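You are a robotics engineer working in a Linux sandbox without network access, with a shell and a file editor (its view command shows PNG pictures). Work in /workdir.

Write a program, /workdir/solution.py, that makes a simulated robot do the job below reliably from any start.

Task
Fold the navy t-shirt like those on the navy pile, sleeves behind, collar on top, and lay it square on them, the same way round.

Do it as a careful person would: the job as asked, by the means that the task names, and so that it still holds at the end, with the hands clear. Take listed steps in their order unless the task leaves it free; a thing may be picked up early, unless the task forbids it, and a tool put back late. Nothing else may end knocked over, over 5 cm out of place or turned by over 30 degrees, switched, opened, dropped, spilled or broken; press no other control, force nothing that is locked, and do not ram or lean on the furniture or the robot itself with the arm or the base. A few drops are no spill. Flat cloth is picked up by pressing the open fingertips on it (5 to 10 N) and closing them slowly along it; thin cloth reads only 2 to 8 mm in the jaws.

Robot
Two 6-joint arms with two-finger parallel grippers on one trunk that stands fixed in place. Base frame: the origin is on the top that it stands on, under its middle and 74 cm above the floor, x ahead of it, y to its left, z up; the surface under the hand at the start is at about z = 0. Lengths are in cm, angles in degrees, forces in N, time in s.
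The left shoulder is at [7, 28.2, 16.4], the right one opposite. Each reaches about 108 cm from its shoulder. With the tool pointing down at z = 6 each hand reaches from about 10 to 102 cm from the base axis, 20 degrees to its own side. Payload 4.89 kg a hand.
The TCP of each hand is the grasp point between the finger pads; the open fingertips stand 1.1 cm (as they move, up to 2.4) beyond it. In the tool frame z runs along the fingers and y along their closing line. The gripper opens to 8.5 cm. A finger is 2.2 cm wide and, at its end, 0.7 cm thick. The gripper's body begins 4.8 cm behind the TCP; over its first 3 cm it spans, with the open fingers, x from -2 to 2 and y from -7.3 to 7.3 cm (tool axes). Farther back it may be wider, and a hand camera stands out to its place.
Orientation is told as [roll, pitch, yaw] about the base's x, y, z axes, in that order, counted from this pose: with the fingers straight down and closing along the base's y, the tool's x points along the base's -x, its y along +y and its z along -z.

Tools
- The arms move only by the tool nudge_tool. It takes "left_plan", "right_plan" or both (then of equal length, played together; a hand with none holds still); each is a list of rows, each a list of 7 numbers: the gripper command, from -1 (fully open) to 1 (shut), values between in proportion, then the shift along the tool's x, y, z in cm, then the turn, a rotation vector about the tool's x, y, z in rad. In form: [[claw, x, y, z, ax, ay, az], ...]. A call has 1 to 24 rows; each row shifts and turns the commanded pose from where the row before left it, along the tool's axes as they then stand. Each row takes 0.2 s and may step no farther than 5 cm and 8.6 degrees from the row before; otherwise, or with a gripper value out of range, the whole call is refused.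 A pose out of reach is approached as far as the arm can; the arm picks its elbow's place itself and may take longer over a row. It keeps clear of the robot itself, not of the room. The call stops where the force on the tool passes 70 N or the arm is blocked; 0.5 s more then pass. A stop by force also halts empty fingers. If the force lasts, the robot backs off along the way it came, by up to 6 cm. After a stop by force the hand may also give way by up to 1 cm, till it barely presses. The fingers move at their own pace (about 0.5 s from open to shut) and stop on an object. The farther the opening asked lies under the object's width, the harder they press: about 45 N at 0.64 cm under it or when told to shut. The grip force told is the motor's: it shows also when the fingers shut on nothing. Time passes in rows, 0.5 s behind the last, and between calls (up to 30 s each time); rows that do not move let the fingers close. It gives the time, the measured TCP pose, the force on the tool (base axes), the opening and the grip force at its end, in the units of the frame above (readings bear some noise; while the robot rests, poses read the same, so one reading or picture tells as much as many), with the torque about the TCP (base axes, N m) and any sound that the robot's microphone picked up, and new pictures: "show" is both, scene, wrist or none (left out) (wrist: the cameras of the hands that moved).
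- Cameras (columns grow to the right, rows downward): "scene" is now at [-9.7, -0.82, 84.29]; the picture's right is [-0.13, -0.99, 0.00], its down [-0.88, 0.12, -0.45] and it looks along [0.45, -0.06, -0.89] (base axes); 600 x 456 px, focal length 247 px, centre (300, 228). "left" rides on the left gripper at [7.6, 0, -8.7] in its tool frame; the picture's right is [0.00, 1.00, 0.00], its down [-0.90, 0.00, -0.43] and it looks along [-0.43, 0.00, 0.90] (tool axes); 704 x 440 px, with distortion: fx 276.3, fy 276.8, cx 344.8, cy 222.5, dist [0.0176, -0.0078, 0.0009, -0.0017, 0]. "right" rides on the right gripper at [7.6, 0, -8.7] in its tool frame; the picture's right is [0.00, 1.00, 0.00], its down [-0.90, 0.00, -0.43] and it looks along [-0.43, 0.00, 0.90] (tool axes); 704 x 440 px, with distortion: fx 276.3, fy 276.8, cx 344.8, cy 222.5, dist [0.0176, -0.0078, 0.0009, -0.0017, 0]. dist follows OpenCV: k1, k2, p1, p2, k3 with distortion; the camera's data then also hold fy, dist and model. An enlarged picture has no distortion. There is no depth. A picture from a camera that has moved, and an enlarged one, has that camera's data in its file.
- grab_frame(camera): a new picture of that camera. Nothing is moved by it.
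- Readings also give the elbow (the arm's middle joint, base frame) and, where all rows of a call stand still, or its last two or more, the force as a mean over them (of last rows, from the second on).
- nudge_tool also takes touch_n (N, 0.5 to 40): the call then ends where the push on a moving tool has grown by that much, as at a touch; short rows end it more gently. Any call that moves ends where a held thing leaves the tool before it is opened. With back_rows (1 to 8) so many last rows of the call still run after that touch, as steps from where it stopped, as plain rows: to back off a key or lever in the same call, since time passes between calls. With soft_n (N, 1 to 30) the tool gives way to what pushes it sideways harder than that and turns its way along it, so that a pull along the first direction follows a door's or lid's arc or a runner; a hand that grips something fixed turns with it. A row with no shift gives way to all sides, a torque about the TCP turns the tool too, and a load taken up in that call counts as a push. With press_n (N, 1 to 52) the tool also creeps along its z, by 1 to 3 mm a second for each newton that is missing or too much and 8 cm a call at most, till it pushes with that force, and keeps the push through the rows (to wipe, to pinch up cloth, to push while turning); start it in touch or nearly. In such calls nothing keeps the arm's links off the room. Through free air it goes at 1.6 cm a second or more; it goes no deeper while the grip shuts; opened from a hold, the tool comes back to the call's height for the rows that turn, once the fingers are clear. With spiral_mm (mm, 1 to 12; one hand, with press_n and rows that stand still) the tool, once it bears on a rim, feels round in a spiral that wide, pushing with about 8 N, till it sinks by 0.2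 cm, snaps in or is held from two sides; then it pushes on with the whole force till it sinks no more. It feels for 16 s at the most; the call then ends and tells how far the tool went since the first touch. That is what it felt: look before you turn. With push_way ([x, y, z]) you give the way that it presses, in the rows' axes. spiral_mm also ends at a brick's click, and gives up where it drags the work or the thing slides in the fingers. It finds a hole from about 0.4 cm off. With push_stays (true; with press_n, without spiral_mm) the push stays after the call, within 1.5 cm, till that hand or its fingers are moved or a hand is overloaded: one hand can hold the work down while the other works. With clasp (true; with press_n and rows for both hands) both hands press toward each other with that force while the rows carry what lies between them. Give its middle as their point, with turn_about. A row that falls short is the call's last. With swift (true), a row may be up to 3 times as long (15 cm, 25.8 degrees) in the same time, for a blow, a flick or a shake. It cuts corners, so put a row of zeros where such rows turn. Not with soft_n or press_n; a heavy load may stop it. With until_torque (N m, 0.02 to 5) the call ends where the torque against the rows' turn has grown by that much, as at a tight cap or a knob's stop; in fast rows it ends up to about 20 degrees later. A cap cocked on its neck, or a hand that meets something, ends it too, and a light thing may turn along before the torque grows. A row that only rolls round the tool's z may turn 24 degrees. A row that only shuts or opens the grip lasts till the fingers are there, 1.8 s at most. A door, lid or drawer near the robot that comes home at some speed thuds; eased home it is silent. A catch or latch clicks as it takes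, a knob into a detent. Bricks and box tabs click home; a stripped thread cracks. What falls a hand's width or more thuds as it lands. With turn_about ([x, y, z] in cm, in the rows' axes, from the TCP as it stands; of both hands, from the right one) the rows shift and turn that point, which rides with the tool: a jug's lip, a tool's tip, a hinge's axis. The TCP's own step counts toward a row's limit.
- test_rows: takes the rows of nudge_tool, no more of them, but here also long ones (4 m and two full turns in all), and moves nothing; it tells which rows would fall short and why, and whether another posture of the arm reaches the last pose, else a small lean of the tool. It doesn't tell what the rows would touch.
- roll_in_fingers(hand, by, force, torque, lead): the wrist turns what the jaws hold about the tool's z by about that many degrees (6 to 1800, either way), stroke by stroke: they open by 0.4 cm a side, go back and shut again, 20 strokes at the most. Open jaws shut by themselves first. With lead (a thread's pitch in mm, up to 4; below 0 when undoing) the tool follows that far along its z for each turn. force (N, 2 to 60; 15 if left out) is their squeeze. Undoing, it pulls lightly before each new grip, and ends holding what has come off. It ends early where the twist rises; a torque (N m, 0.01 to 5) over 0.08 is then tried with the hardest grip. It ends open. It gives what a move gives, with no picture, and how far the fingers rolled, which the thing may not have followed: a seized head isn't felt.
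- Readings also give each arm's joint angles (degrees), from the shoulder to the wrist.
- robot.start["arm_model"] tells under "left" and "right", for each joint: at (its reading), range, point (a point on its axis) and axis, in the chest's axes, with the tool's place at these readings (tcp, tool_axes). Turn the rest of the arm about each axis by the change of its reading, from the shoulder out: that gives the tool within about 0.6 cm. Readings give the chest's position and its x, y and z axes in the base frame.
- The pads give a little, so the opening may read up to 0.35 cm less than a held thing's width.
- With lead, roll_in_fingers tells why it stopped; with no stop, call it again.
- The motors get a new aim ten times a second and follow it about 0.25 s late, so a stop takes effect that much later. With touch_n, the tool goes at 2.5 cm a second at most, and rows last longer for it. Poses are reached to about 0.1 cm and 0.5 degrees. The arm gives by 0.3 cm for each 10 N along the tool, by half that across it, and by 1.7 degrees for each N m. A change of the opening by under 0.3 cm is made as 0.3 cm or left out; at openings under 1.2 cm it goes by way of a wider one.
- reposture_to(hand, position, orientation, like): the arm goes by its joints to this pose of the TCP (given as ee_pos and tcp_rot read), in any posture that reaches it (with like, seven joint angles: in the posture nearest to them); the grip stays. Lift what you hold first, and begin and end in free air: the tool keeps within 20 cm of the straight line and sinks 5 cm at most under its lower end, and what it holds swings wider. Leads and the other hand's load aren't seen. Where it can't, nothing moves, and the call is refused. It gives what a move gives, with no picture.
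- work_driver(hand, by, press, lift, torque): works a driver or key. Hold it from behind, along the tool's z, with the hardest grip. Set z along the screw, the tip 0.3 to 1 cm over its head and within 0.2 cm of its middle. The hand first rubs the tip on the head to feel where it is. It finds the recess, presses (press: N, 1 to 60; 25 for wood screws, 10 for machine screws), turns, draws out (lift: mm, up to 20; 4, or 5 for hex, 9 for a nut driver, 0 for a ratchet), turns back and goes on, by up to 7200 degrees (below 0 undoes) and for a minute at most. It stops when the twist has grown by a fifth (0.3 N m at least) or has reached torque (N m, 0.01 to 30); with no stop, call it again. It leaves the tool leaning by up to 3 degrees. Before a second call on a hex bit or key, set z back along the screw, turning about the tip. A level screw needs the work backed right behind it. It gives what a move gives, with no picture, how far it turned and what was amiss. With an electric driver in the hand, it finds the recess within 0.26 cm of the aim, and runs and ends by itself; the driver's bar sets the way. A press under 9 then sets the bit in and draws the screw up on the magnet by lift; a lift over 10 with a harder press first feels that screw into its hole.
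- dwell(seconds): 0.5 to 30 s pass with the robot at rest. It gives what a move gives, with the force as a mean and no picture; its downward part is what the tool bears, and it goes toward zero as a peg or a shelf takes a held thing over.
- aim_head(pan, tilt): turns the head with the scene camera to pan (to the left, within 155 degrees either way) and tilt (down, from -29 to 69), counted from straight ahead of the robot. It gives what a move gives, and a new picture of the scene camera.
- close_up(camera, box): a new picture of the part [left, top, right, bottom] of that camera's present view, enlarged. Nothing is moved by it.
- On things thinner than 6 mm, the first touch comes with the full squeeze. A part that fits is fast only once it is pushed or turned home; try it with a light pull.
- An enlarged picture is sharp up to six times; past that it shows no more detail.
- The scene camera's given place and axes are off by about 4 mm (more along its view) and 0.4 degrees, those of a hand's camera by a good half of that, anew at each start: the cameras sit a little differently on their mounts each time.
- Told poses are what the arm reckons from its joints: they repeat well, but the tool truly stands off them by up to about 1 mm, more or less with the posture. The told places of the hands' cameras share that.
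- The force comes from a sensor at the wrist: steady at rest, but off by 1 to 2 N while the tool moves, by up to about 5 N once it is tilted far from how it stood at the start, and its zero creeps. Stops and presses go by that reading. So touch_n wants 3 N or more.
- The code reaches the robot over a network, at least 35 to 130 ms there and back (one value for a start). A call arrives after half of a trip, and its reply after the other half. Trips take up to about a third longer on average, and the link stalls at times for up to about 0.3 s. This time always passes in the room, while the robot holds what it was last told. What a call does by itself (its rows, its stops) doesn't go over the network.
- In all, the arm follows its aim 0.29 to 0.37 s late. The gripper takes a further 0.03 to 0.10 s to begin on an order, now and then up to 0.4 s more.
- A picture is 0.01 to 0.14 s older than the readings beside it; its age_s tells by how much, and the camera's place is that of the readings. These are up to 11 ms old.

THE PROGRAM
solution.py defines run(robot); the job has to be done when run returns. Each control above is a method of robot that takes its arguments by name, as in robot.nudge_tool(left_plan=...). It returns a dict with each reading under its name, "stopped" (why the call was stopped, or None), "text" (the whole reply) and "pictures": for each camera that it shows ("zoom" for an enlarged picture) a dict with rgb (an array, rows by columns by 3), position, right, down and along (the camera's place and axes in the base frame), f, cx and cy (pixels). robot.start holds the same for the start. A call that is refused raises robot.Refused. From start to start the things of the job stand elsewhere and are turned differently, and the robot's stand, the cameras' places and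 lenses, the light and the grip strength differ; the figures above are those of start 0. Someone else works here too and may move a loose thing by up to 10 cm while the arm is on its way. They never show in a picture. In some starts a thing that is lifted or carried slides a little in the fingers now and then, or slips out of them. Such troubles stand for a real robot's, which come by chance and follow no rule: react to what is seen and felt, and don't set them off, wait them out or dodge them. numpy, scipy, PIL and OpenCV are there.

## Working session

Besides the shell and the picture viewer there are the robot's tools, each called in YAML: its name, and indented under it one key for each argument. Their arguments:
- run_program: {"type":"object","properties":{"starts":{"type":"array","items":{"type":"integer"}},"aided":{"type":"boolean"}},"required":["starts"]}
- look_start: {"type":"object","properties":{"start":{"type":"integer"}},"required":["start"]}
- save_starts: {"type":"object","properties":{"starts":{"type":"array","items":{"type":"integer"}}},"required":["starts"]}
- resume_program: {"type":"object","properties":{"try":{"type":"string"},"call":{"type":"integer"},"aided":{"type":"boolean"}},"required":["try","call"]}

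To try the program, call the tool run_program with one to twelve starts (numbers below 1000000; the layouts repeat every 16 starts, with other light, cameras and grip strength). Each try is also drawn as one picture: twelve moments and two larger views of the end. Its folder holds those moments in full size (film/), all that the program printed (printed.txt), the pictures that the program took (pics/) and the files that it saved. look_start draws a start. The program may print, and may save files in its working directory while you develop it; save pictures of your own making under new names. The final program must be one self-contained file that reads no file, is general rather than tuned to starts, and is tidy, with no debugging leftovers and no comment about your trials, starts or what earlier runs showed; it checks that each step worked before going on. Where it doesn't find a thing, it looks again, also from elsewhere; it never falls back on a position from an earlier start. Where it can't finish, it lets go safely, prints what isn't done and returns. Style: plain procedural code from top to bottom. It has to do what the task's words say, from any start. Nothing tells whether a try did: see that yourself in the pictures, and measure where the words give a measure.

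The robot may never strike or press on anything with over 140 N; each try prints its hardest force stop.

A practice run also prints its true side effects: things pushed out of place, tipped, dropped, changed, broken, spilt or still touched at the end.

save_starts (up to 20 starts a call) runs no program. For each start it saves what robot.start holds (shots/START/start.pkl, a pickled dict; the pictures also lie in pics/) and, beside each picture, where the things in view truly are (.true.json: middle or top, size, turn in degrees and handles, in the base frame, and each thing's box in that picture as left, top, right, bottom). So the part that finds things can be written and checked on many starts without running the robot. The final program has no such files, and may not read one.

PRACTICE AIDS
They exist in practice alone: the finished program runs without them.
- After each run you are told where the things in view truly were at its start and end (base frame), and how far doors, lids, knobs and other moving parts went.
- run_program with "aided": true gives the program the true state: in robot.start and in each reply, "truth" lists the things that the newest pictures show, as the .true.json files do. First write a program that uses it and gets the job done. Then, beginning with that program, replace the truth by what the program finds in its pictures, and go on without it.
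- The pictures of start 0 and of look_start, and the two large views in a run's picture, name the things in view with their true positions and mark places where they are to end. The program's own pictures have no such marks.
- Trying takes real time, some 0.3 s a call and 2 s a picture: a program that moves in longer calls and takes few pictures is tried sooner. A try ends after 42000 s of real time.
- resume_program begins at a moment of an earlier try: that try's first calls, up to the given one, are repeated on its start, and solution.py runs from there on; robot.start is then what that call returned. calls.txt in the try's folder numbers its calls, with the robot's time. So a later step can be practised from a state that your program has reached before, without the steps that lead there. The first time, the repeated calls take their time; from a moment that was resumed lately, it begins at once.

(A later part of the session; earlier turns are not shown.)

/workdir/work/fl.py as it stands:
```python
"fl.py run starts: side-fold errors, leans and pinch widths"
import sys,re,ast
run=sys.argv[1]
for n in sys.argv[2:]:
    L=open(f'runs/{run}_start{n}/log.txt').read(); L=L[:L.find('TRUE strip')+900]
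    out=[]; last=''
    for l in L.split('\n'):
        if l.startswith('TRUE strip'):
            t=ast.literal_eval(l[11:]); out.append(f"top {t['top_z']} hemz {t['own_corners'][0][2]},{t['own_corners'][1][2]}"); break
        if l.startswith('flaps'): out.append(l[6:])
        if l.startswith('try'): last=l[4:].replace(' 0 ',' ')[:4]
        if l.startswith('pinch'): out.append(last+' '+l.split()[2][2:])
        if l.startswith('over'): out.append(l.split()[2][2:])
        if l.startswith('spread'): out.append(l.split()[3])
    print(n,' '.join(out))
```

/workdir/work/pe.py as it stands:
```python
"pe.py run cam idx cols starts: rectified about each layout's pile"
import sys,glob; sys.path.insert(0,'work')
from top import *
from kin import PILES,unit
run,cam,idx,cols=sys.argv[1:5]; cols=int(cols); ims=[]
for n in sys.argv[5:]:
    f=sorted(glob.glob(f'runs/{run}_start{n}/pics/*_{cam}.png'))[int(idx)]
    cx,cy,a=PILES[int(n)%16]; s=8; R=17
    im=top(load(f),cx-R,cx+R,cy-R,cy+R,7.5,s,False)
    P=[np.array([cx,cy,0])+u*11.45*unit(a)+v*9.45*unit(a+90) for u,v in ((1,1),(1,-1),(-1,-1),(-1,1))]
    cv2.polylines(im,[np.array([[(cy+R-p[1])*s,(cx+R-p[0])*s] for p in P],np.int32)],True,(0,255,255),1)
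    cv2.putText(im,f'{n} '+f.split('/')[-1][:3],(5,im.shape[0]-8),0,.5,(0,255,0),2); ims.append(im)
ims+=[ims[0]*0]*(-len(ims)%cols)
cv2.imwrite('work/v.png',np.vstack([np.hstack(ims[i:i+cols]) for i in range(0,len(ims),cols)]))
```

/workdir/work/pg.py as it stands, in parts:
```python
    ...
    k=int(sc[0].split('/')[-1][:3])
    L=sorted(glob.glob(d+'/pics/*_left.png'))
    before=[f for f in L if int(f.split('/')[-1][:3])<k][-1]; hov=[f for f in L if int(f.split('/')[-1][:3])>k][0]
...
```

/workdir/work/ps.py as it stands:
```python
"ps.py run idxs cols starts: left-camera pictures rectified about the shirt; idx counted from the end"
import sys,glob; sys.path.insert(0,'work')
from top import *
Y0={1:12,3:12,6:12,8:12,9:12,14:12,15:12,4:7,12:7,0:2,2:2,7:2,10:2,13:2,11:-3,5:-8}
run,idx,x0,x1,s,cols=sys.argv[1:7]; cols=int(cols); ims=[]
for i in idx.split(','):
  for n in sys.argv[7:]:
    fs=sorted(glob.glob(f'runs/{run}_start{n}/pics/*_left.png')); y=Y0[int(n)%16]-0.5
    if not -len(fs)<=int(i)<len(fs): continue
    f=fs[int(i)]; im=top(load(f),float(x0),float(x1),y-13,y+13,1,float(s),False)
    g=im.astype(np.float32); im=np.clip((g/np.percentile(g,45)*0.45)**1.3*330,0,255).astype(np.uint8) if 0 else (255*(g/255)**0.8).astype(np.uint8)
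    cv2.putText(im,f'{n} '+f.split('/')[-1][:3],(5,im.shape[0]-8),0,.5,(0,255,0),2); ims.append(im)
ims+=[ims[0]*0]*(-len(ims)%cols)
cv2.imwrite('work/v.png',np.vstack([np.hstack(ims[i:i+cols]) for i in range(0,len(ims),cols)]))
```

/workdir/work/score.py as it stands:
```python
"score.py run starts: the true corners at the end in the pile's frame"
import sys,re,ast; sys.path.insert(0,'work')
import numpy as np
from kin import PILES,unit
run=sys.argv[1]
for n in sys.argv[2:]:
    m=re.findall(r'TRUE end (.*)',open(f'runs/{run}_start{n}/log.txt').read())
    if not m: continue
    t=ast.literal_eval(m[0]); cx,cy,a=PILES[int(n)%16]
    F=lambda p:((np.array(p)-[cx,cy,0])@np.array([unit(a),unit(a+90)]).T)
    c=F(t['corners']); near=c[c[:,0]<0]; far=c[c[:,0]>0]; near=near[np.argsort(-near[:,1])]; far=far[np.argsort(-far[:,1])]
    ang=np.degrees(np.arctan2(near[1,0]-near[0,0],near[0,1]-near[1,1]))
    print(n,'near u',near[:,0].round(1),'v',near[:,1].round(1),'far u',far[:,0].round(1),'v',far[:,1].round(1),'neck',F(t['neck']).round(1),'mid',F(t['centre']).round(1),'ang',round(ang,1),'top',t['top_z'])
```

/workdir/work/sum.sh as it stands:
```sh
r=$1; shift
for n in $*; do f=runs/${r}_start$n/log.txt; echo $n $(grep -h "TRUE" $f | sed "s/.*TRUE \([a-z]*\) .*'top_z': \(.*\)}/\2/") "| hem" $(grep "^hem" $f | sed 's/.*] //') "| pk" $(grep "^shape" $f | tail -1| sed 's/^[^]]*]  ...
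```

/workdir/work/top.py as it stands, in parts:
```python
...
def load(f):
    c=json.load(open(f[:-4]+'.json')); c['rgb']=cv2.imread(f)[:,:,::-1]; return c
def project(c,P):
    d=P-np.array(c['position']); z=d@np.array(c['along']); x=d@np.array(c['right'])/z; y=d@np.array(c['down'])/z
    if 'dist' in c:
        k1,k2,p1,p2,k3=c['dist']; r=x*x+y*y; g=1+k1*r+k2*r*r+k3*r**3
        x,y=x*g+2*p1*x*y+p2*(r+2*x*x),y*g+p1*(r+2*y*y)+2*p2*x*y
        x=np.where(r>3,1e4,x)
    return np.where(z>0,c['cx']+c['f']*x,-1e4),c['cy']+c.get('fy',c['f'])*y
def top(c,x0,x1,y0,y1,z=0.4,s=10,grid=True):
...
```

run_program:
  starts: [0,1,4,5,6,7,8,10,11,13,14,15]
  aided: true

```text
start 0: the program ran to its end; ended at 117 s after 59 calls; force stops 0; side effects: none; picture: runs/020_start0/film.png
truly, at the start (base frame, cm): navy t-shirt middle [38.1, 2.0, 0.2], its own corners (two of the hem, then the upper outer ends) [[15.0, -14.7, 0.2], [15.0, 18.6, 0.2], [49.6, 27.2, 0.3], [49.6, -23.2, 0.3]], the middle of its top edge [58.4, 2.0, 0.2], 100% lying open; mailing bags pack middle [62.5, 45.0, 1.8], turned -90.0 degrees; folded red t-shirt middle [36.5, 40.8, 3.1], turned -89.0 degrees; folded navy t-shirt middle [32.2, -34.9, 5.2], turned -105.0 degrees; folded red t-shirt middle [36.9, 40.1, 1.0], turned -91.0 degrees; tissue paper pack middle [62.5, -41.0, 1.8], turned -90.0 degrees; folded navy t-shirt middle [32.0, -35.4, 3.1], turned -103.0 degrees; folded navy t-shirt middle [32.4, -35.9, 1.0], turned -106.0 degrees
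truly, at the end (base frame, cm): navy t-shirt middle [30.9, -34.3, 7.6], its own corners (two of the hem, then the upper outer ends) [[40.9, -32.0, 7.2], [38.9, -42.3, 7.2], [30.6, -30.7, 8.0], [33.4, -38.5, 6.8]], the middle of its top edge [41.5, -36.4, 6.6], 27% lying open; folded navy t-shirt middle [32.2, -34.9, 5.2], turned -105.0 degrees; folded navy t-shirt middle [32.0, -35.4, 3.1], turned -103.0 degrees; folded navy t-shirt middle [32.4, -35.9, 1.0], turned -106.0 degrees; tissue paper pack middle [62.5, -41.0, 1.8], turned -90.0 degrees

start 1: the program ran to its end; ended at 114 s after 63 calls; force stops 0; side effects: none; picture: runs/020_start1/film.png
truly, at the start (base frame, cm): navy t-shirt middle [38.1, 12.0, 0.2], its own corners (two of the hem, then the upper outer ends) [[15.0, -4.7, 0.2], [15.0, 28.6, 0.2], [49.6, 37.2, 0.3], [49.6, -13.2, 0.3]], the middle of its top edge [58.4, 12.0, 0.2], 100% lying open; mailing bags pack middle [62.5, 55.0, 1.8], turned -90.0 degrees; folded red t-shirt middle [36.5, 50.8, 3.1], turned -89.0 degrees; folded red t-shirt middle [36.9, 50.1, 1.0], turned -91.0 degrees; tissue paper pack middle [62.5, -31.0, 1.8], turned -90.0 degrees; folded navy t-shirt middle [36.5, -28.4, 5.2], turned -96.0 degrees; folded navy t-shirt middle [36.3, -28.8, 3.1], turned -95.0 degrees; folded navy t-shirt middle [36.8, -29.6, 1.0], turned -98.0 degrees
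truly, at the end (base frame, cm): navy t-shirt middle [35.6, -28.1, 7.5], its own corners (two of the hem, then the upper outer ends) [[45.2, -27.1, 7.3], [44.1, -33.8, 7.2], [36.3, -24.3, 7.7], [38.5, -32.1, 7.1]], the middle of its top edge [46.4, -28.6, 6.8], 27% lying open; folded navy t-shirt middle [36.5, -28.4, 5.2], turned -96.0 degrees; folded navy t-shirt middle [36.3, -28.8, 3.1], turned -95.0 degrees; folded navy t-shirt middle [36.8, -29.6, 1.0], turned -98.0 degrees; tissue paper pack middle [62.5, -31.0, 1.8], turned -90.0 degrees

start 4: the program ran to its end; ended at 115 s after 60 calls; force stops 0; side effects: none; picture: runs/020_start4/film.png
truly, at the start (base frame, cm): navy t-shirt middle [38.1, 7.0, 0.2], its own corners (two of the hem, then the upper outer ends) [[15.0, -9.7, 0.2], [15.0, 23.6, 0.2], [49.6, 32.2, 0.3], [49.6, -18.2, 0.3]], the middle of its top edge [58.4, 7.0, 0.2], 100% lying open; mailing bags pack middle [62.5, 50.0, 1.8], turned -90.0 degrees; tissue paper pack middle [62.5, -36.0, 1.8], turned -90.0 degrees; folded red t-shirt middle [36.5, 45.8, 3.1], turned -89.0 degrees; folded red t-shirt middle [36.9, 45.1, 1.0], turned -91.0 degrees; folded navy t-shirt middle [26.6, -32.5, 5.2], turned -71.0 degrees; folded navy t-shirt middle [26.5, -32.7, 3.1], turned -70.0 degrees; folded navy t-shirt middle [27.3, -32.8, 1.0], turned -72.0 degrees
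truly, at the end (base frame, cm): navy t-shirt middle [24.8, -33.4, 7.6], its own corners (two of the hem, then the upper outer ends) [[32.6, -26.2, 7.3], [34.3, -33.9, 7.2], [23.3, -30.5, 9.1], [28.5, -36.0, 7.0]], the middle of its top edge [35.1, -29.4, 7.1], 27% lying open; folded navy t-shirt middle [26.6, -32.5, 5.2], turned -71.0 degrees; folded navy t-shirt middle [26.5, -32.7, 3.1], turned -70.0 degrees; folded navy t-shirt middle [27.3, -32.8, 1.0], turned -72.0 degrees; tissue paper pack middle [62.5, -36.0, 1.8], turned -90.0 degrees; microfibre lens cloth middle [28.1, -76.2, 16.1], its own corners [[18.3, -67.8, 16.2], [19.6, -85.5, 16.1], [37.3, -84.3, 16.2], [36.0, -66.7, 16.1]], 100% lying open

start 5: the program ran to its end; ended at 114 s after 63 calls; force stops 0; side effects: none; picture: runs/020_start5/film.png
truly, at the start (base frame, cm): navy t-shirt middle [38.1, -8.0, 0.2], its own corners (two of the hem, then the upper outer ends) [[15.0, -24.7, 0.2], [15.0, 8.6, 0.2], [49.6, 17.2, 0.3], [49.6, -33.2, 0.3]], the middle of its top edge [58.4, -8.0, 0.2], 100% lying open; mailing bags pack middle [62.5, 35.0, 1.8], turned -90.0 degrees; tissue paper pack middle [62.5, -51.0, 1.8], turned -90.0 degrees; folded navy t-shirt middle [29.7, -48.2, 5.2], turned -105.0 degrees; folded navy t-shirt middle [29.4, -48.6, 3.1], turned -103.0 degrees; folded navy t-shirt middle [29.9, -49.1, 1.0], turned -106.0 degrees; folded red t-shirt middle [36.5, 30.8, 3.1], turned -89.0 degrees; folded red t-shirt middle [36.9, 30.1, 1.0], turned -91.0 degrees
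truly, at the end (base frame, cm): navy t-shirt middle [28.5, -47.0, 7.6], its own corners (two of the hem, then the upper outer ends) [[38.9, -47.1, 7.3], [36.4, -53.7, 7.2], [29.0, -43.2, 7.9], [31.8, -51.5, 7.3]], the middle of its top edge [38.8, -47.3, 7.6], 27% lying open; folded navy t-shirt middle [29.7, -48.2, 5.2], turned -105.0 degrees; folded navy t-shirt middle [29.4, -48.6, 3.1], turned -103.0 degrees; folded navy t-shirt middle [29.9, -49.1, 1.0], turned -106.0 degrees

start 6: the program ran to its end; ended at 110 s after 63 calls; force stops 0; side effects: none; picture: runs/020_start6/film.png
truly, at the start (base frame, cm): navy t-shirt middle [38.1, 12.0, 0.2], its own corners (two of the hem, then the upper outer ends) [[15.0, -4.7, 0.2], [15.0, 28.6, 0.2], [49.6, 37.2, 0.3], [49.6, -13.2, 0.3]], the middle of its top edge [58.4, 12.0, 0.2], 100% lying open; mailing bags pack middle [62.5, 55.0, 1.8], turned -90.0 degrees; folded red t-shirt middle [36.5, 50.8, 3.1], turned -89.0 degrees; folded red t-shirt middle [36.9, 50.1, 1.0], turned -91.0 degrees; folded navy t-shirt middle [35.1, -27.0, 5.2], turned -95.0 degrees; tissue paper pack middle [62.5, -31.0, 1.8], turned -90.0 degrees; folded navy t-shirt middle [34.9, -27.3, 3.1], turned -94.0 degrees
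truly, at the end (base frame, cm): navy t-shirt middle [35.4, -26.9, 7.6], its own corners (two of the hem, then the upper outer ends) [[44.3, -23.6, 7.1], [44.5, -31.2, 7.1], [33.3, -24.9, 8.2], [35.4, -29.1, 6.7]], the middle of its top edge [45.7, -26.4, 7.0], 27% lying open; folded navy t-shirt middle [35.1, -27.0, 5.2], turned -95.0 degrees; folded navy t-shirt middle [34.9, -27.3, 3.1], turned -94.0 degrees; folded navy t-shirt middle [35.4, -28.1, 1.0], turned -97.0 degrees; tissue paper pack middle [62.5, -31.0, 1.8], turned -90.0 degrees; lens cleaner bottle middle [61.8, -67.0, 21.4], turned -70.0 degrees

start 7: the program ran to its end; ended at 117 s after 61 calls; force stops 0; side effects: none; picture: runs/020_start7/film.png
truly, at the start (base frame, cm): navy t-shirt middle [38.1, 2.0, 0.2], its own corners (two of the hem, then the upper outer ends) [[15.0, -14.7, 0.2], [15.0, 18.6, 0.2], [49.6, 27.2, 0.3], [49.6, -23.2, 0.3]], the middle of its top edge [58.4, 2.0, 0.2], 100% lying open; tissue paper pack middle [62.5, -41.0, 1.8], turned -90.0 degrees; folded navy t-shirt middle [37.2, -39.5, 5.2], turned -102.0 degrees; folded navy t-shirt middle [37.0, -40.1, 3.1], turned -101.0 degrees; folded navy t-shirt middle [37.4, -40.6, 1.0], turned -104.0 degrees; folded red t-shirt middle [36.5, 40.8, 3.1], turned -89.0 degrees; folded red t-shirt middle [36.9, 40.1, 1.0], turned -91.0 degrees; mailing bags pack middle [62.5, 45.0, 1.8], turned -90.0 degrees
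truly, at the end (base frame, cm): navy t-shirt middle [36.7, -35.1, 6.6], its own corners (two of the hem, then the upper outer ends) [[40.4, -18.5, 0.8], [42.5, -25.5, 0.6], [34.4, -37.9, 7.6], [38.9, -35.0, 7.2]], the middle of its top edge [46.5, -41.7, 6.4], 32% lying open; folded navy t-shirt middle [37.2, -39.5, 5.2], turned -102.0 degrees; folded navy t-shirt middle [37.0, -40.1, 3.1], turned -101.0 degrees; folded navy t-shirt middle [37.4, -40.6, 1.0], turned -104.0 degrees; tissue paper pack middle [62.5, -41.0, 1.8], turned -90.0 degrees
truly, parts that move: lens cleaner pump slides from 0 (shut) to 6 (open) mm: -0 at the start, -0 to -0 on the way, -0 at the end

start 8: the program ran to its end; ended at 110 s after 63 calls; force stops 0; side effects: none; picture: runs/020_start8/film.png
truly, at the start (base frame, cm): navy t-shirt middle [38.1, 12.0, 0.2], its own corners (two of the hem, then the upper outer ends) [[15.0, -4.7, 0.2], [15.0, 28.6, 0.2], [49.6, 37.2, 0.3], [49.6, -13.2, 0.3]], the middle of its top edge [58.4, 12.0, 0.2], 100% lying open; mailing bags pack middle [62.5, 55.0, 1.8], turned -90.0 degrees; folded red t-shirt middle [36.5, 50.8, 3.1], turned -89.0 degrees; tissue paper pack middle [62.5, -31.0, 1.8], turned -90.0 degrees; folded red t-shirt middle [36.9, 50.1, 1.0], turned -91.0 degrees; folded navy t-shirt middle [23.5, -22.7, 5.2], turned -104.0 degrees; folded navy t-shirt middle [23.3, -23.3, 3.1], turned -103.0 degrees
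truly, at the end (base frame, cm): navy t-shirt middle [24.7, -22.4, 7.5], its own corners (two of the hem, then the upper outer ends) [[33.6, -22.3, 7.0], [30.8, -28.6, 7.3], [27.4, -18.7, 8.2], [26.2, -26.4, 6.8]], the middle of its top edge [34.8, -26.3, 5.5], 27% lying open; folded navy t-shirt middle [23.5, -22.7, 5.2], turned -104.0 degrees; folded navy t-shirt middle [23.3, -23.3, 3.1], turned -103.0 degrees; folded navy t-shirt middle [23.7, -23.8, 1.0], turned -105.0 degrees; tissue paper pack middle [62.5, -31.0, 1.8], turned -90.0 degrees

start 10: the program ran to its end; ended at 117 s after 59 calls; force stops 0; side effects: none; picture: runs/020_start10/film.png
truly, at the start (base frame, cm): navy t-shirt middle [38.1, 2.0, 0.2], its own corners (two of the hem, then the upper outer ends) [[15.0, -14.7, 0.2], [15.0, 18.6, 0.2], [49.6, 27.2, 0.3], [49.6, -23.2, 0.3]], the middle of its top edge [58.4, 2.0, 0.2], 100% lying open; folded red t-shirt middle [36.5, 40.8, 3.1], turned -89.0 degrees; folded red t-shirt middle [36.9, 40.1, 1.0], turned -91.0 degrees; mailing bags pack middle [62.5, 45.0, 1.8], turned -90.0 degrees; tissue paper pack middle [62.5, -41.0, 1.8], turned -90.0 degrees; folded navy t-shirt middle [29.9, -35.4, 5.2], turned -69.0 degrees; folded navy t-shirt middle [29.8, -35.7, 3.1], turned -68.0 degrees; folded navy t-shirt middle [30.6, -35.8, 1.0], turned -70.0 degrees
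truly, at the end (base frame, cm): navy t-shirt middle [29.0, -36.4, 7.8], its own corners (two of the hem, then the upper outer ends) [[35.9, -26.6, 7.5], [38.9, -36.6, 6.7], [27.7, -33.6, 8.7], [32.5, -39.5, 6.7]], the middle of its top edge [38.3, -31.4, 6.7], 27% lying open; folded navy t-shirt middle [29.9, -35.4, 5.2], turned -69.0 degrees; folded navy t-shirt middle [29.8, -35.7, 3.1], turned -68.0 degrees; folded navy t-shirt middle [30.6, -35.8, 1.0], turned -70.0 degrees; tissue paper pack middle [62.5, -41.0, 1.8], turned -90.0 degrees

start 11: the program ran to its end; ended at 122 s after 63 calls; force stops 0; side effects: none; picture: runs/020_start11/film.png
truly, at the start (base frame, cm): navy t-shirt middle [38.1, -3.0, 0.2], its own corners (two of the hem, then the upper outer ends) [[15.0, -19.7, 0.2], [15.0, 13.6, 0.2], [49.6, 22.2, 0.3], [49.6, -28.2, 0.3]], the middle of its top edge [58.4, -3.0, 0.2], 100% lying open; folded navy t-shirt middle [38.3, -39.4, 5.2], turned -96.0 degrees; mailing bags pack middle [62.5, 40.0, 1.8], turned -90.0 degrees; folded navy t-shirt middle [38.1, -39.9, 3.1], turned -95.0 degrees; folded navy t-shirt middle [38.6, -40.7, 1.0], turned -98.0 degrees; tissue paper pack middle [62.5, -46.0, 1.8], turned -90.0 degrees; folded red t-shirt middle [36.5, 35.8, 3.1], turned -89.0 degrees; folded red t-shirt middle [36.9, 35.1, 1.0], turned -91.0 degrees
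truly, at the end (base frame, cm): navy t-shirt middle [38.2, -38.1, 7.4], its own corners (two of the hem, then the upper outer ends) [[47.4, -36.1, 7.1], [45.0, -44.1, 7.4], [37.8, -34.9, 7.5], [39.7, -42.1, 6.8]], the middle of its top edge [48.6, -41.5, 6.4], 27% lying open; folded navy t-shirt middle [38.3, -39.4, 5.2], turned -96.0 degrees; folded navy t-shirt middle [38.1, -39.9, 3.1], turned -95.0 degrees; folded navy t-shirt middle [38.6, -40.7, 1.0], turned -98.0 degrees; tissue paper pack middle [62.5, -46.0, 1.8], turned -90.0 degrees

start 13: the program ran to its end; ended at 115 s after 59 calls; force stops 0; side effects: none; picture: runs/020_start13/film.png
truly, at the start (base frame, cm): navy t-shirt middle [38.1, 2.0, 0.2], its own corners (two of the hem, then the upper outer ends) [[15.0, -14.7, 0.2], [15.0, 18.6, 0.2], [49.6, 27.2, 0.3], [49.6, -23.2, 0.3]], the middle of its top edge [58.4, 2.0, 0.2], 100% lying open; tissue paper pack middle [62.5, -41.0, 1.8], turned -90.0 degrees; mailing bags pack middle [62.5, 45.0, 1.8], turned -90.0 degrees; folded navy t-shirt middle [32.7, -40.5, 5.2], turned -113.0 degrees; folded red t-shirt middle [36.5, 40.8, 3.1], turned -89.0 degrees; folded red t-shirt middle [36.9, 40.1, 1.0], turned -91.0 degrees; folded navy t-shirt middle [32.4, -40.3, 3.1], turned -112.0 degrees; folded navy t-shirt middle [32.7, -40.8, 1.0], turned -115.0 degrees
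truly, at the end (base frame, cm): navy t-shirt middle [32.0, -39.8, 7.8], its own corners (two of the hem, then the upper outer ends) [[41.6, -40.7, 7.0], [37.0, -45.2, 7.1], [33.2, -36.2, 8.6], [34.3, -44.8, 7.7]], the middle of its top edge [41.9, -44.2, 6.4], 26% lying open; folded navy t-shirt middle [32.7, -40.5, 5.2], turned -113.0 degrees; folded navy t-shirt middle [32.4, -40.3, 3.1], turned -112.0 degrees; folded navy t-shirt middle [32.7, -40.8, 1.0], turned -115.0 degrees; tissue paper pack middle [62.5, -41.0, 1.8], turned -90.0 degrees; microfibre lens cloth middle [28.1, -81.2, 16.1], its own corners [[18.3, -72.8, 16.2], [19.6, -90.5, 16.1], [37.3, -89.3, 16.2], [36.0, -71.7, 16.1]], 100% lying open; lens cleaner bottle middle [61.8, -77.0, 21.4], turned -70.0 degrees

start 14: the program ran to its end; ended at 125 s after 67 calls; force stops 0; side effects: none; picture: runs/020_start14/film.png
truly, at the start (base frame, cm): navy t-shirt middle [38.1, 12.0, 0.2], its own corners (two of the hem, then the upper outer ends) [[15.0, -4.7, 0.2], [15.0, 28.6, 0.2], [49.6, 37.2, 0.3], [49.6, -13.2, 0.3]], the middle of its top edge [58.4, 12.0, 0.2], 100% lying open; folded red t-shirt middle [36.5, 50.8, 3.1], turned -89.0 degrees; mailing bags pack middle [62.5, 55.0, 1.8], turned -90.0 degrees; folded red t-shirt middle [36.9, 50.1, 1.0], turned -91.0 degrees; tissue paper pack middle [62.5, -31.0, 1.8], turned -90.0 degrees; folded navy t-shirt middle [24.2, -20.6, 5.2], turned -109.0 degrees; folded navy t-shirt middle [23.9, -20.7, 3.1], turned -108.0 degrees
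truly, at the end (base frame, cm): navy t-shirt middle [23.4, -20.3, 7.4], its own corners (two of the hem, then the upper outer ends) [[34.0, -19.2, 7.2], [30.8, -26.9, 7.6], [24.3, -16.9, 7.7], [24.2, -24.1, 6.8]], the middle of its top edge [33.5, -23.3, 7.1], 27% lying open; folded navy t-shirt middle [24.2, -20.6, 5.2], turned -109.0 degrees; folded navy t-shirt middle [23.9, -20.7, 3.1], turned -108.0 degrees; folded navy t-shirt middle [24.3, -21.2, 1.0], turned -110.0 degrees; folded red t-shirt middle [36.5, 50.8, 3.1], turned -89.0 degrees; tissue paper pack middle [62.5, -31.0, 1.8], turned -90.0 degrees; folded red t-shirt middle [36.9, 50.1, 1.0], turned -91.0 degrees

start 15: the program ran to its end; ended at 93 s after 56 calls; force stops 0; side effects: none; picture: runs/020_start15/film.png
truly, at the start (base frame, cm): navy t-shirt middle [38.1, 12.0, 0.2], its own corners (two of the hem, then the upper outer ends) [[15.0, -4.7, 0.2], [15.0, 28.6, 0.2], [49.6, 37.2, 0.3], [49.6, -13.2, 0.3]], the middle of its top edge [58.4, 12.0, 0.2], 100% lying open; mailing bags pack middle [62.5, 55.0, 1.8], turned -90.0 degrees; folded red t-shirt middle [36.5, 50.8, 3.1], turned -89.0 degrees; folded red t-shirt middle [36.9, 50.1, 1.0], turned -91.0 degrees; folded navy t-shirt middle [27.4, -25.9, 5.2], turned -89.0 degrees; folded navy t-shirt middle [27.5, -25.7, 3.1], turned -88.0 degrees; folded navy t-shirt middle [28.0, -26.5, 1.0], turned -90.0 degrees; tissue paper pack middle [62.5, -31.0, 1.8], turned -90.0 degrees
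truly, at the end (base frame, cm): navy t-shirt middle [37.8, 13.2, 0.7], its own corners (two of the hem, then the upper outer ends) [[15.0, 12.1, 2.8], [16.7, 13.6, 2.5], [48.9, 7.7, 0.5], [49.6, 17.9, 1.1]], the middle of its top edge [57.7, 12.1, 0.2], 51% lying open; tissue paper pack middle [62.5, -31.0, 1.8], turned -90.0 degrees; folded navy t-shirt middle [27.4, -25.9, 5.2], turned -89.0 degrees; folded navy t-shirt middle [27.5, -25.7, 3.1], turned -88.0 degrees; folded navy t-shirt middle [28.0, -26.5, 1.0], turned -90.0 degrees
```

```bash
cd /workdir; S="0 1 4 5 6 7 8 10 11 13 14 15"; sh work/sum.sh 020 $S;  python3 work/score.py 020 $S; python3 work/fl.py 020 $S; python3 work/pe.py 020 right -1 6 0 1 4 5 6 7 8 10 11 13 14; cp work/v.png work/v1.png; python3 work/pg.py 020 4 $S; cp work/v.png work/v2.png;  python3 work/ps.py 020 4,7 12 62 5.2 12 $S
```

```text
0 2.3 3.2 3.3 10.4 | hem 0.9 19.3 19.4 44.2 | pk 167.9 20.8 20.7 0.883 | w=0.81,0.81 w=0.76,0.81 w=0.76,0.85 | beh 1.6 1.1 | wr 3.1 0
1 2.2 3.9 4.0 9.5 | hem 2.9 18.6 18.2 44.7 | pk -7.0 20.8 19.1 0.931 | w=0.85,0.82 w=0.85,0.75 w=0.85,0.82 | beh 0.0 0.0 | wr 0.9 0
4 2.0 3.5 3.7 10.2 | hem 0.0 18.8 18.6 44.8 | pk 18.4 20.5 19.0 0.903 | w=1.0,0.89 w=0.92,0.84 w=0.92,0.84 | beh 0.0 0.0 | wr 2.8 0
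5 2.0 3.5 3.5 10.2 | hem 0.4 18.8 18.0 44.7 | pk -100.0 21.0 20.7 0.859 | w=0.87,0.87 w=0.81,0.84 w=0.76,0.84 | beh 0.2 0.0 | wr 0.0 0 Not done: the t-shirt does not lie square on the pile
6 2.3 3.5 3.3 10.9 | hem 0.0 18.8 18.6 44.5 | pk -1.1 21.3 18.6 0.876 | w=0.85,0.85 w=0.85,0.81 w=0.85,0.81 | beh 0.0 0.3 | wr 0.0 0
7 2.2 3.6 3.4 10.0 | hem -3.1 19.5 16.8 44.9 | pk 86.7 26.6 20.7 0.696 | w=0.63,0.63 w=0.59,0.59 w=0.49,0.53 | beh 0.4 0.0 | wr 2.6 0 Not done: the t-shirt does not lie square on the pile
8 2.2 3.7 3.8 10.0 | hem -3.2 18.9 17.3 43.9 | pk -18.4 22.0 19.2 0.881 | w=0.79,0.76 w=0.76,0.72 w=0.79,0.72 | beh 1.8 0.2 | wr 3.0 0
10 2.8 3.5 3.4 10.6 | hem -0.8 18.7 18.0 44.4 | pk 23.0 19.9 18.7 0.901 | w=0.76,0.89 w=0.76,0.84 w=0.73,0.84 | beh 0.0 0.3 | wr 2.5 0
11 2.3 3.6 3.7 10.5 | hem -0.6 18.8 18.4 44.6 | pk 166.3 21.3 19.5 0.899 | w=0.8,0.84 w=0.76,0.8 w=0.76,0.84 | beh 0.6 0.0 | wr 0.0 0
13 2.4 4.0 3.5 10.9 | hem -1.3 19.2 16.8 44.5 | pk -21.9 20.4 19.5 0.896 | w=0.75,0.75 w=0.75,0.71 w=0.68,0.71 | beh 2.8 0.0 | wr 2.6 0
14 2.6 3.5 3.5 9.6 | hem 0.0 18.6 18.6 44.1 | pk -17.0 21.0 19.2 0.911 | w=0.87,0.84 w=0.84,0.81 w=0.81,0.81 | beh 0.3 0.2 | wr 5.0 0
15 3.1 | hem -2.7 18.6 12.3 44.6 -3.2 18.6 12.4 44.7 -3.1 18.6 12.4 44.7 | pk 1.8 22.0 18.2 0.918 | w=0.0,0.0 | beh | wr 0.9 stopped: stopped in row 1 (left hand): the arm was blocked (hand on the other arm); the stopped: stopped in row 2 (left hand): the arm was blocked (hand on the other arm); the stopped: stopped in row 1 (left hand): the arm was blocked (hand on the other arm); the stopped: stopped in row 1 (left hand): the arm was blocked (hand on the other arm); the Not done: the t-shirt is not folded to the size of those on the pile
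0 near u [-10.8  -8.8] v [ 9.1 -9.7] far u [7.7 8.7] v [10.9 -9.9] neck [9.4 1. ] mid [-1.4  0.2] ang 6.2 top 10.4
1 near u [ -9.8 -10.2] v [ 9.7 -8.8] far u [9.2 8.1] v [  9.3 -10.1] neck [9.9 0.8] mid [-0.9  0.2] ang -1.4 top 9.5
4 near u [ -9.8 -11.8] v [ 9.4 -9.5] far u [8.  7.9] v [ 9.4 -9. ] neck [9.  0.2] mid [-2.  -0.3] ang -6.2 top 10.2
5 near u [-11.3  -8.7] v [ 9.5 -9.1] far u [6.4 8.2] v [12.6 -9.1] neck [8.6 3.2] mid [-1.5  0.8] ang 8.0 top 10.2
6 near u [-9.  -7.5] v [ 8.8 -9.5] far u [ 8.6 10.9] v [10.7 -8.5] neck [10.5  1.5] mid [0.3 0.1] ang 4.7 top 10.9
7 near u [ -2.3 -12.5  -3.5] v [21.6  9.5 -8.4] far u [11.] v [-7.] neck [ 9.6 -0.2] mid [-1.4  4.2] ang -40.2 top 10.0
8 near u [-6.8 -9.2] v [10.8 -7.9] far u [12.8  9.9] v [ 8.2 -9.3] neck [11.8 -0.8] mid [1.1 0.6] ang -7.2 top 10.0
10 near u [-10.5  -9.1] v [ 8.9 -9.9] far u [9.  8.1] v [ 9.3 -9.8] neck [9.3 0.7] mid [-1.2 -0.6] ang 4.5 top 10.6
11 near u [ -8.  -10.2] v [11.8 -6.8] far u [12.2  8.8] v [ 8.4 -8.3] neck [10.5 -1. ] mid [-0.2  1.3] ang -6.9 top 10.5
13 near u [-10.5  -8.1] v [ 9.8 -9.2] far u [9.  9.3] v [ 9.2 -8.2] neck [9.9 0.2] mid [-0.9  0.4] ang 7.2 top 10.9
14 near u [-10.6 -10. ] v [ 9.2 -9.7] far u [9.  9.3] v [10.  -8.5] neck [9.7 0.5] mid [-0.9  0. ] ang 1.7 top 9.6
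0 [ 6.5 15.2] 0 le 0.32,0.28 0.28,0.28 z=2.6,2.64 [-0.6 -1.4] [ 6.5 15.1] 0 ri 0.23,0.37 0.23,0.37 z=2.74,2.8 [ 0.3 -0.6] top 2.3 hemz 1.6,1.1
1 [ 6.6 15.3] 33 l 0.27,0.24 0.27,0.24 z=3.25,2.59 [-0.5 -0.9] [ 6.7 15.6] 0 ri 0.27,0.31 0.31,0.31 z=2.76,2.8 [-0.8 -1.1] top 2.2 hemz 1.6,1.8
4 [ 6.6 15.4] 12 l 0.41,0.27 0.41,0.27 z=2.76,2.73 [-0.7 -1. ] [ 6.5 15.6] 0 ri 0.35,0.41 0.32,0.41 z=2.97,2.99 [-0.3 -0.8] top 2.0 hemz 1.9,1.8
5 [ 6.5 15.1] 0 le 0.31,0.28 0.36,0.31 z=2.75,2.63 [-0.1 -1.3] [ 7.  15.2] 12 r 0.31,0.36 0.36,0.36 z=2.91,2.64 [-1.  -0.7] top 2.0 hemz 1.3,1.4
6 [ 6.5 15.2] 30 l 0.33,0.23 0.36,0.23 z=2.6,2.58 [ 0.1 -0.9] [ 7.2 15.6] 0 ri 0.33,0.36 0.33,0.36 z=3.03,2.59 [-0.3 -0.7] top 2.3 hemz 1.5,1.5
7 [ 6.7 15.6] 0 le 0.38,0.28 0.38,0.28 z=2.68,2.68 [-1.3 -1.7] [ 6.  15.1] 0 ri 0.24,0.32 0.24,0.32 z=2.86,2.62 [-2.1 -0.3] top 2.2 hemz 1.7,1.6
8 [ 6.4 15.1] 30 l 0.29,0.32 0.29,0.36 z=2.76,2.58 [-0.7 -1.3] [ 6.3 15. ] 0 ri 0.24,0.36 0.24,0.36 z=2.96,2.75 [-1.8 -0.8] top 2.2 hemz 1.7,1.3
10 [ 6.4 15.1] 0 le 0.32,0.27 0.32,0.27 z=2.65,2.78 [-1.1 -1. ] [ 6.  15.3] 0 ri 0.35,0.43 0.41,0.43 z=3.04,2.71 [-1.1 -1.1] top 2.8 hemz 1.8,1.2
11 [ 6.5 15.2] 0 le 0.32,0.32 0.32,0.32 z=2.77,2.63 [-0.7 -1.8] [ 6.4 14.7] [ 6.9 15.2] 0 ri 0.36,0.4 0.36,0.4 z=2.92,2.81 [-0.6 -1.1] top 2.3 hemz 1.7,1.4
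13 [ 6.5 15.3] 0 le 0.37,0.27 0.37,0.27 z=2.74,2.62 [-0.8 -1.5] [ 6.3 15.1] 0 ri 0.24,0.41 0.24,0.41 z=2.71,2.72 [-2.1 -0.5] top 2.4 hemz 2.4,1.2
14 [ 6.4 15.1] 30 l 0.31,0.25 0.31,0.25 z=2.58,2.62 [-1.  -1.1] [ 6.  15.3] [ 6.4 15.9] 0 ri 0.25,0.4 0.25,0.4 z=3.18,2.67 [-0.4 -1.1] top 2.6 hemz 1.7,1.5
15 [ 6.5 15.3] 30 l 0.23,0.23 0.23,0.29 z=3.05,2.62 [-2.8 -1.2] [ 4.3 15.4] 0 ri 0.32,0.41 0.32,0.41 z=2.86,2.67 [-6.6 -0.9] top 3.1 hemz 2.7,2.5
```

View /workdir/work/v1.png

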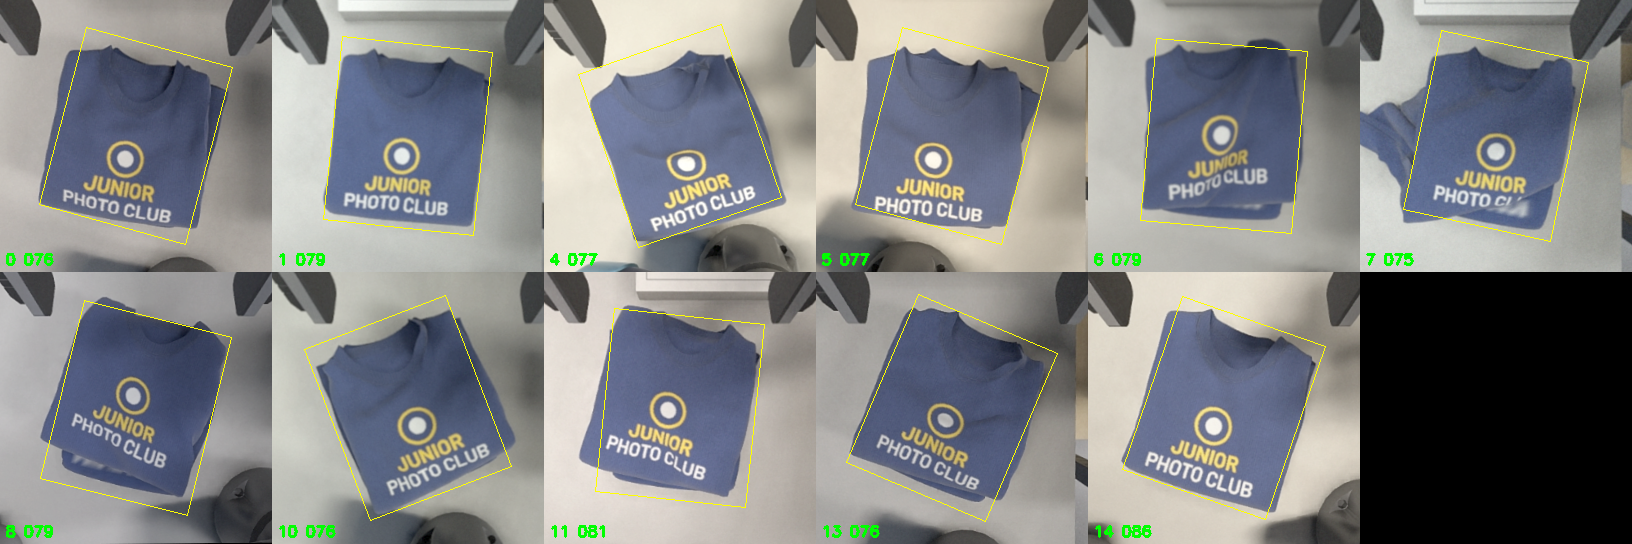

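View /workdir/work/v2.png

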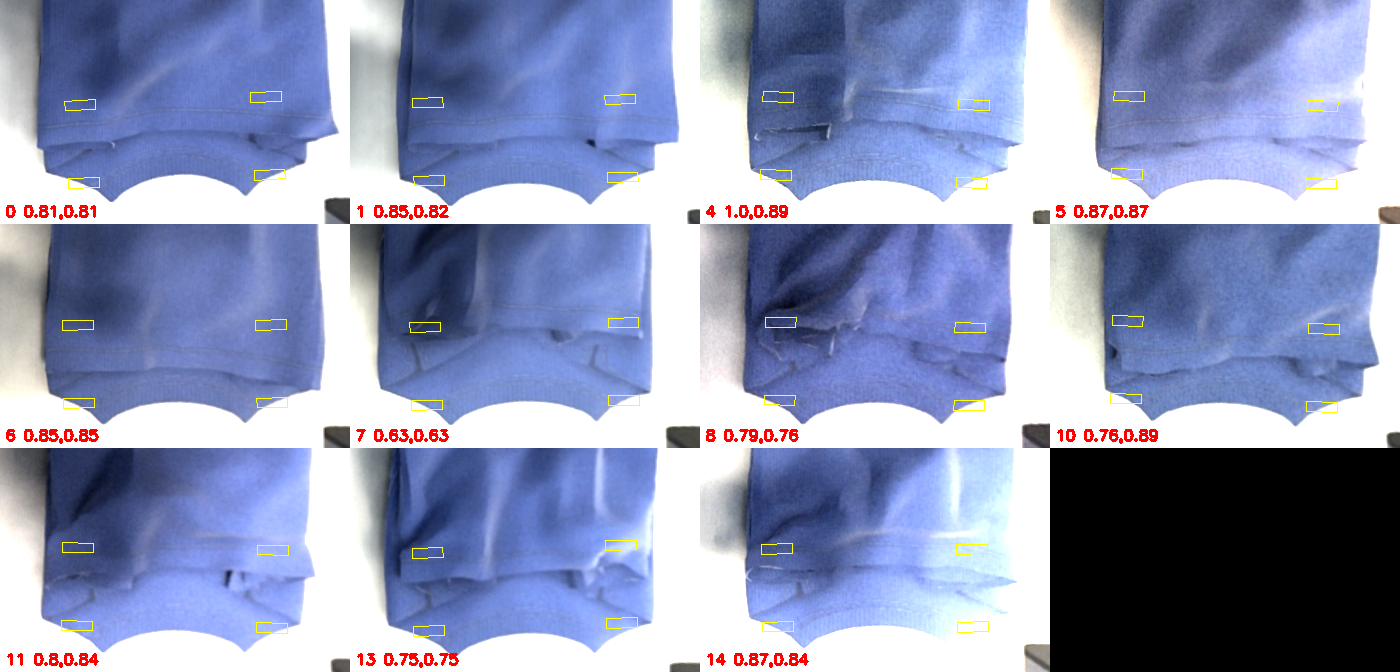

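View /workdir/work/v.png

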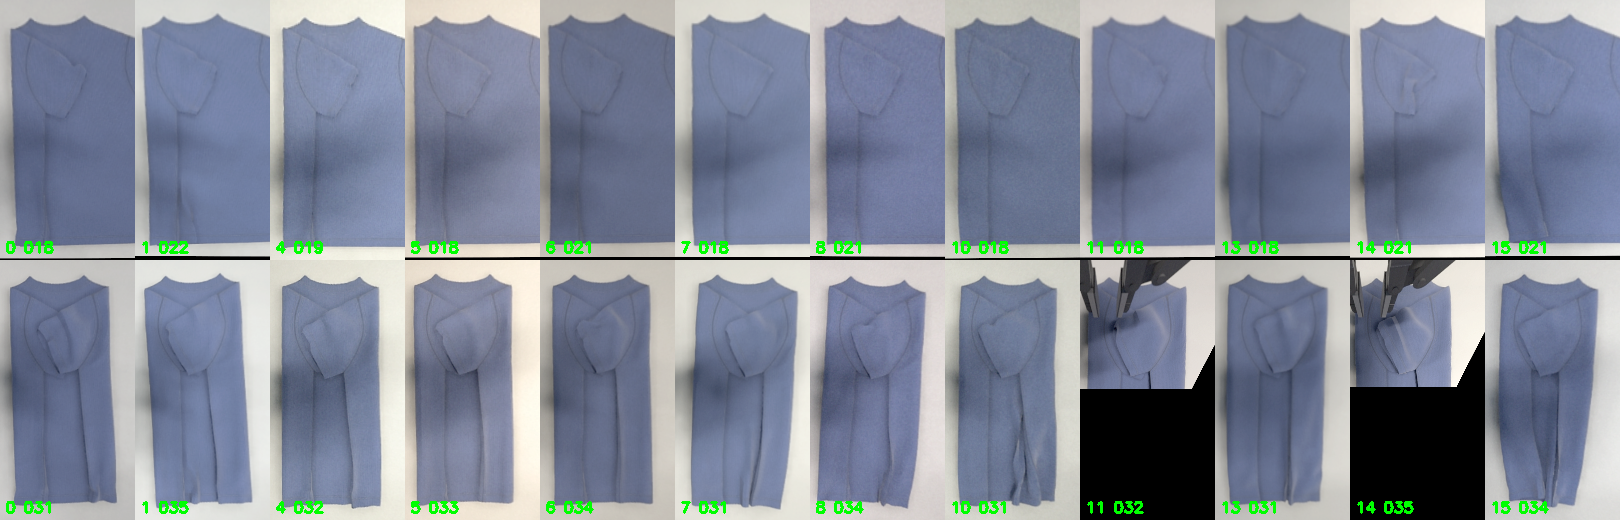

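```bash
cd /workdir && cat > work/pr.py <<'EOF'
"pr.py run starts: the hem end of each side fold after the release, and after the stroke"
import sys,glob; sys.path.insert(0,'work')
from top import *
Y0={1:12,3:12,6:12,8:12,9:12,14:12,15:12,4:7,12:7,0:2,2:2,7:2,10:2,13:2,11:-3,5:-8}
run=sys.argv[1]; cols=[]
for n in sys.argv[2:]:
    y=Y0[int(n)%16]; L=sorted(glob.glob(f'runs/{run}_start{n}/pics/*_left.png')); col=[]
    low=lambda f:(lambda j:j['position'][2]<20 and j['position'][0]<25)(json.load(open(f[:-4]+'.json')))
    a=[i for i,f in enumerate(L) if low(f)]; k=a[1]
    r=[i for i,f in enumerate(L) if i>k and low(f.replace('_left','_right')) and json.load(open(f.replace('_left.png','_right.json')))['position'][1]>y-9][0]
    for f,s in ((L[k],1),(L[k+1],1),(L[r].replace('_left','_right'),-1),(L[r+1],-1)):
        y0,y1=(y-1,y+12) if s>0 else (y-12,y+1)
        im=top(load(f),12,23,y0,y1,1.0,10.2,False).astype(np.float32)
        im=np.clip((im/np.percentile(im,60)*0.55)**1.3*330,0,255).astype(np.uint8)
        c=int((y1-y-s*9.45)*10.2); cv2.line(im,(c,95),(c,112),(0,0,255),1)
        cv2.putText(im,f'{n}',(3,im.shape[0]-5),0,.45,(0,160,0),2); col.append(im[:112,:132])
    cols.append(np.vstack(col))
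cv2.imwrite('work/v.png',np.hstack(cols))
EOF
python3 work/pr.py 020 0 1 4 5 6 7 8 10 11 13 14 15; cp work/v.png work/v1.png; python3 work/pr.py 019 0 1 2 3 4 5 7 8 9 10 14 14; python3 -c "
import cv2,numpy as np
cv2.imwrite('work/v.png',np.vstack([cv2.imread('work/v1.png'),np.zeros((8,1584,3),np.uint8),cv2.imread('work/v.png')]))"
```

```text
Traceback (most recent call last):
  File "/workdir/work/pr.py", line 10, in <module>
    r=[i for i,f in enumerate(L) if i>k and low(f.replace('_left','_right')) and json.load(open(f.replace('_left.png','_right.json')))['position'][1]>y-9][0]
      ~~~~~~~~~~~~~~~~~~~~~~~~~~~~~~~~~~~~~~~~~~~~~~~~~~~~~~~~~~~~~~~~~~~~~~~~~~~~~~~~~~~~~~~~~~~~~~~~~~~~~~~~~~~~~~~~~~~~~~~~~~~~~~~~~~~~~~~~~~~~~~~~~~~~^^^
IndexError: list index out of range
```

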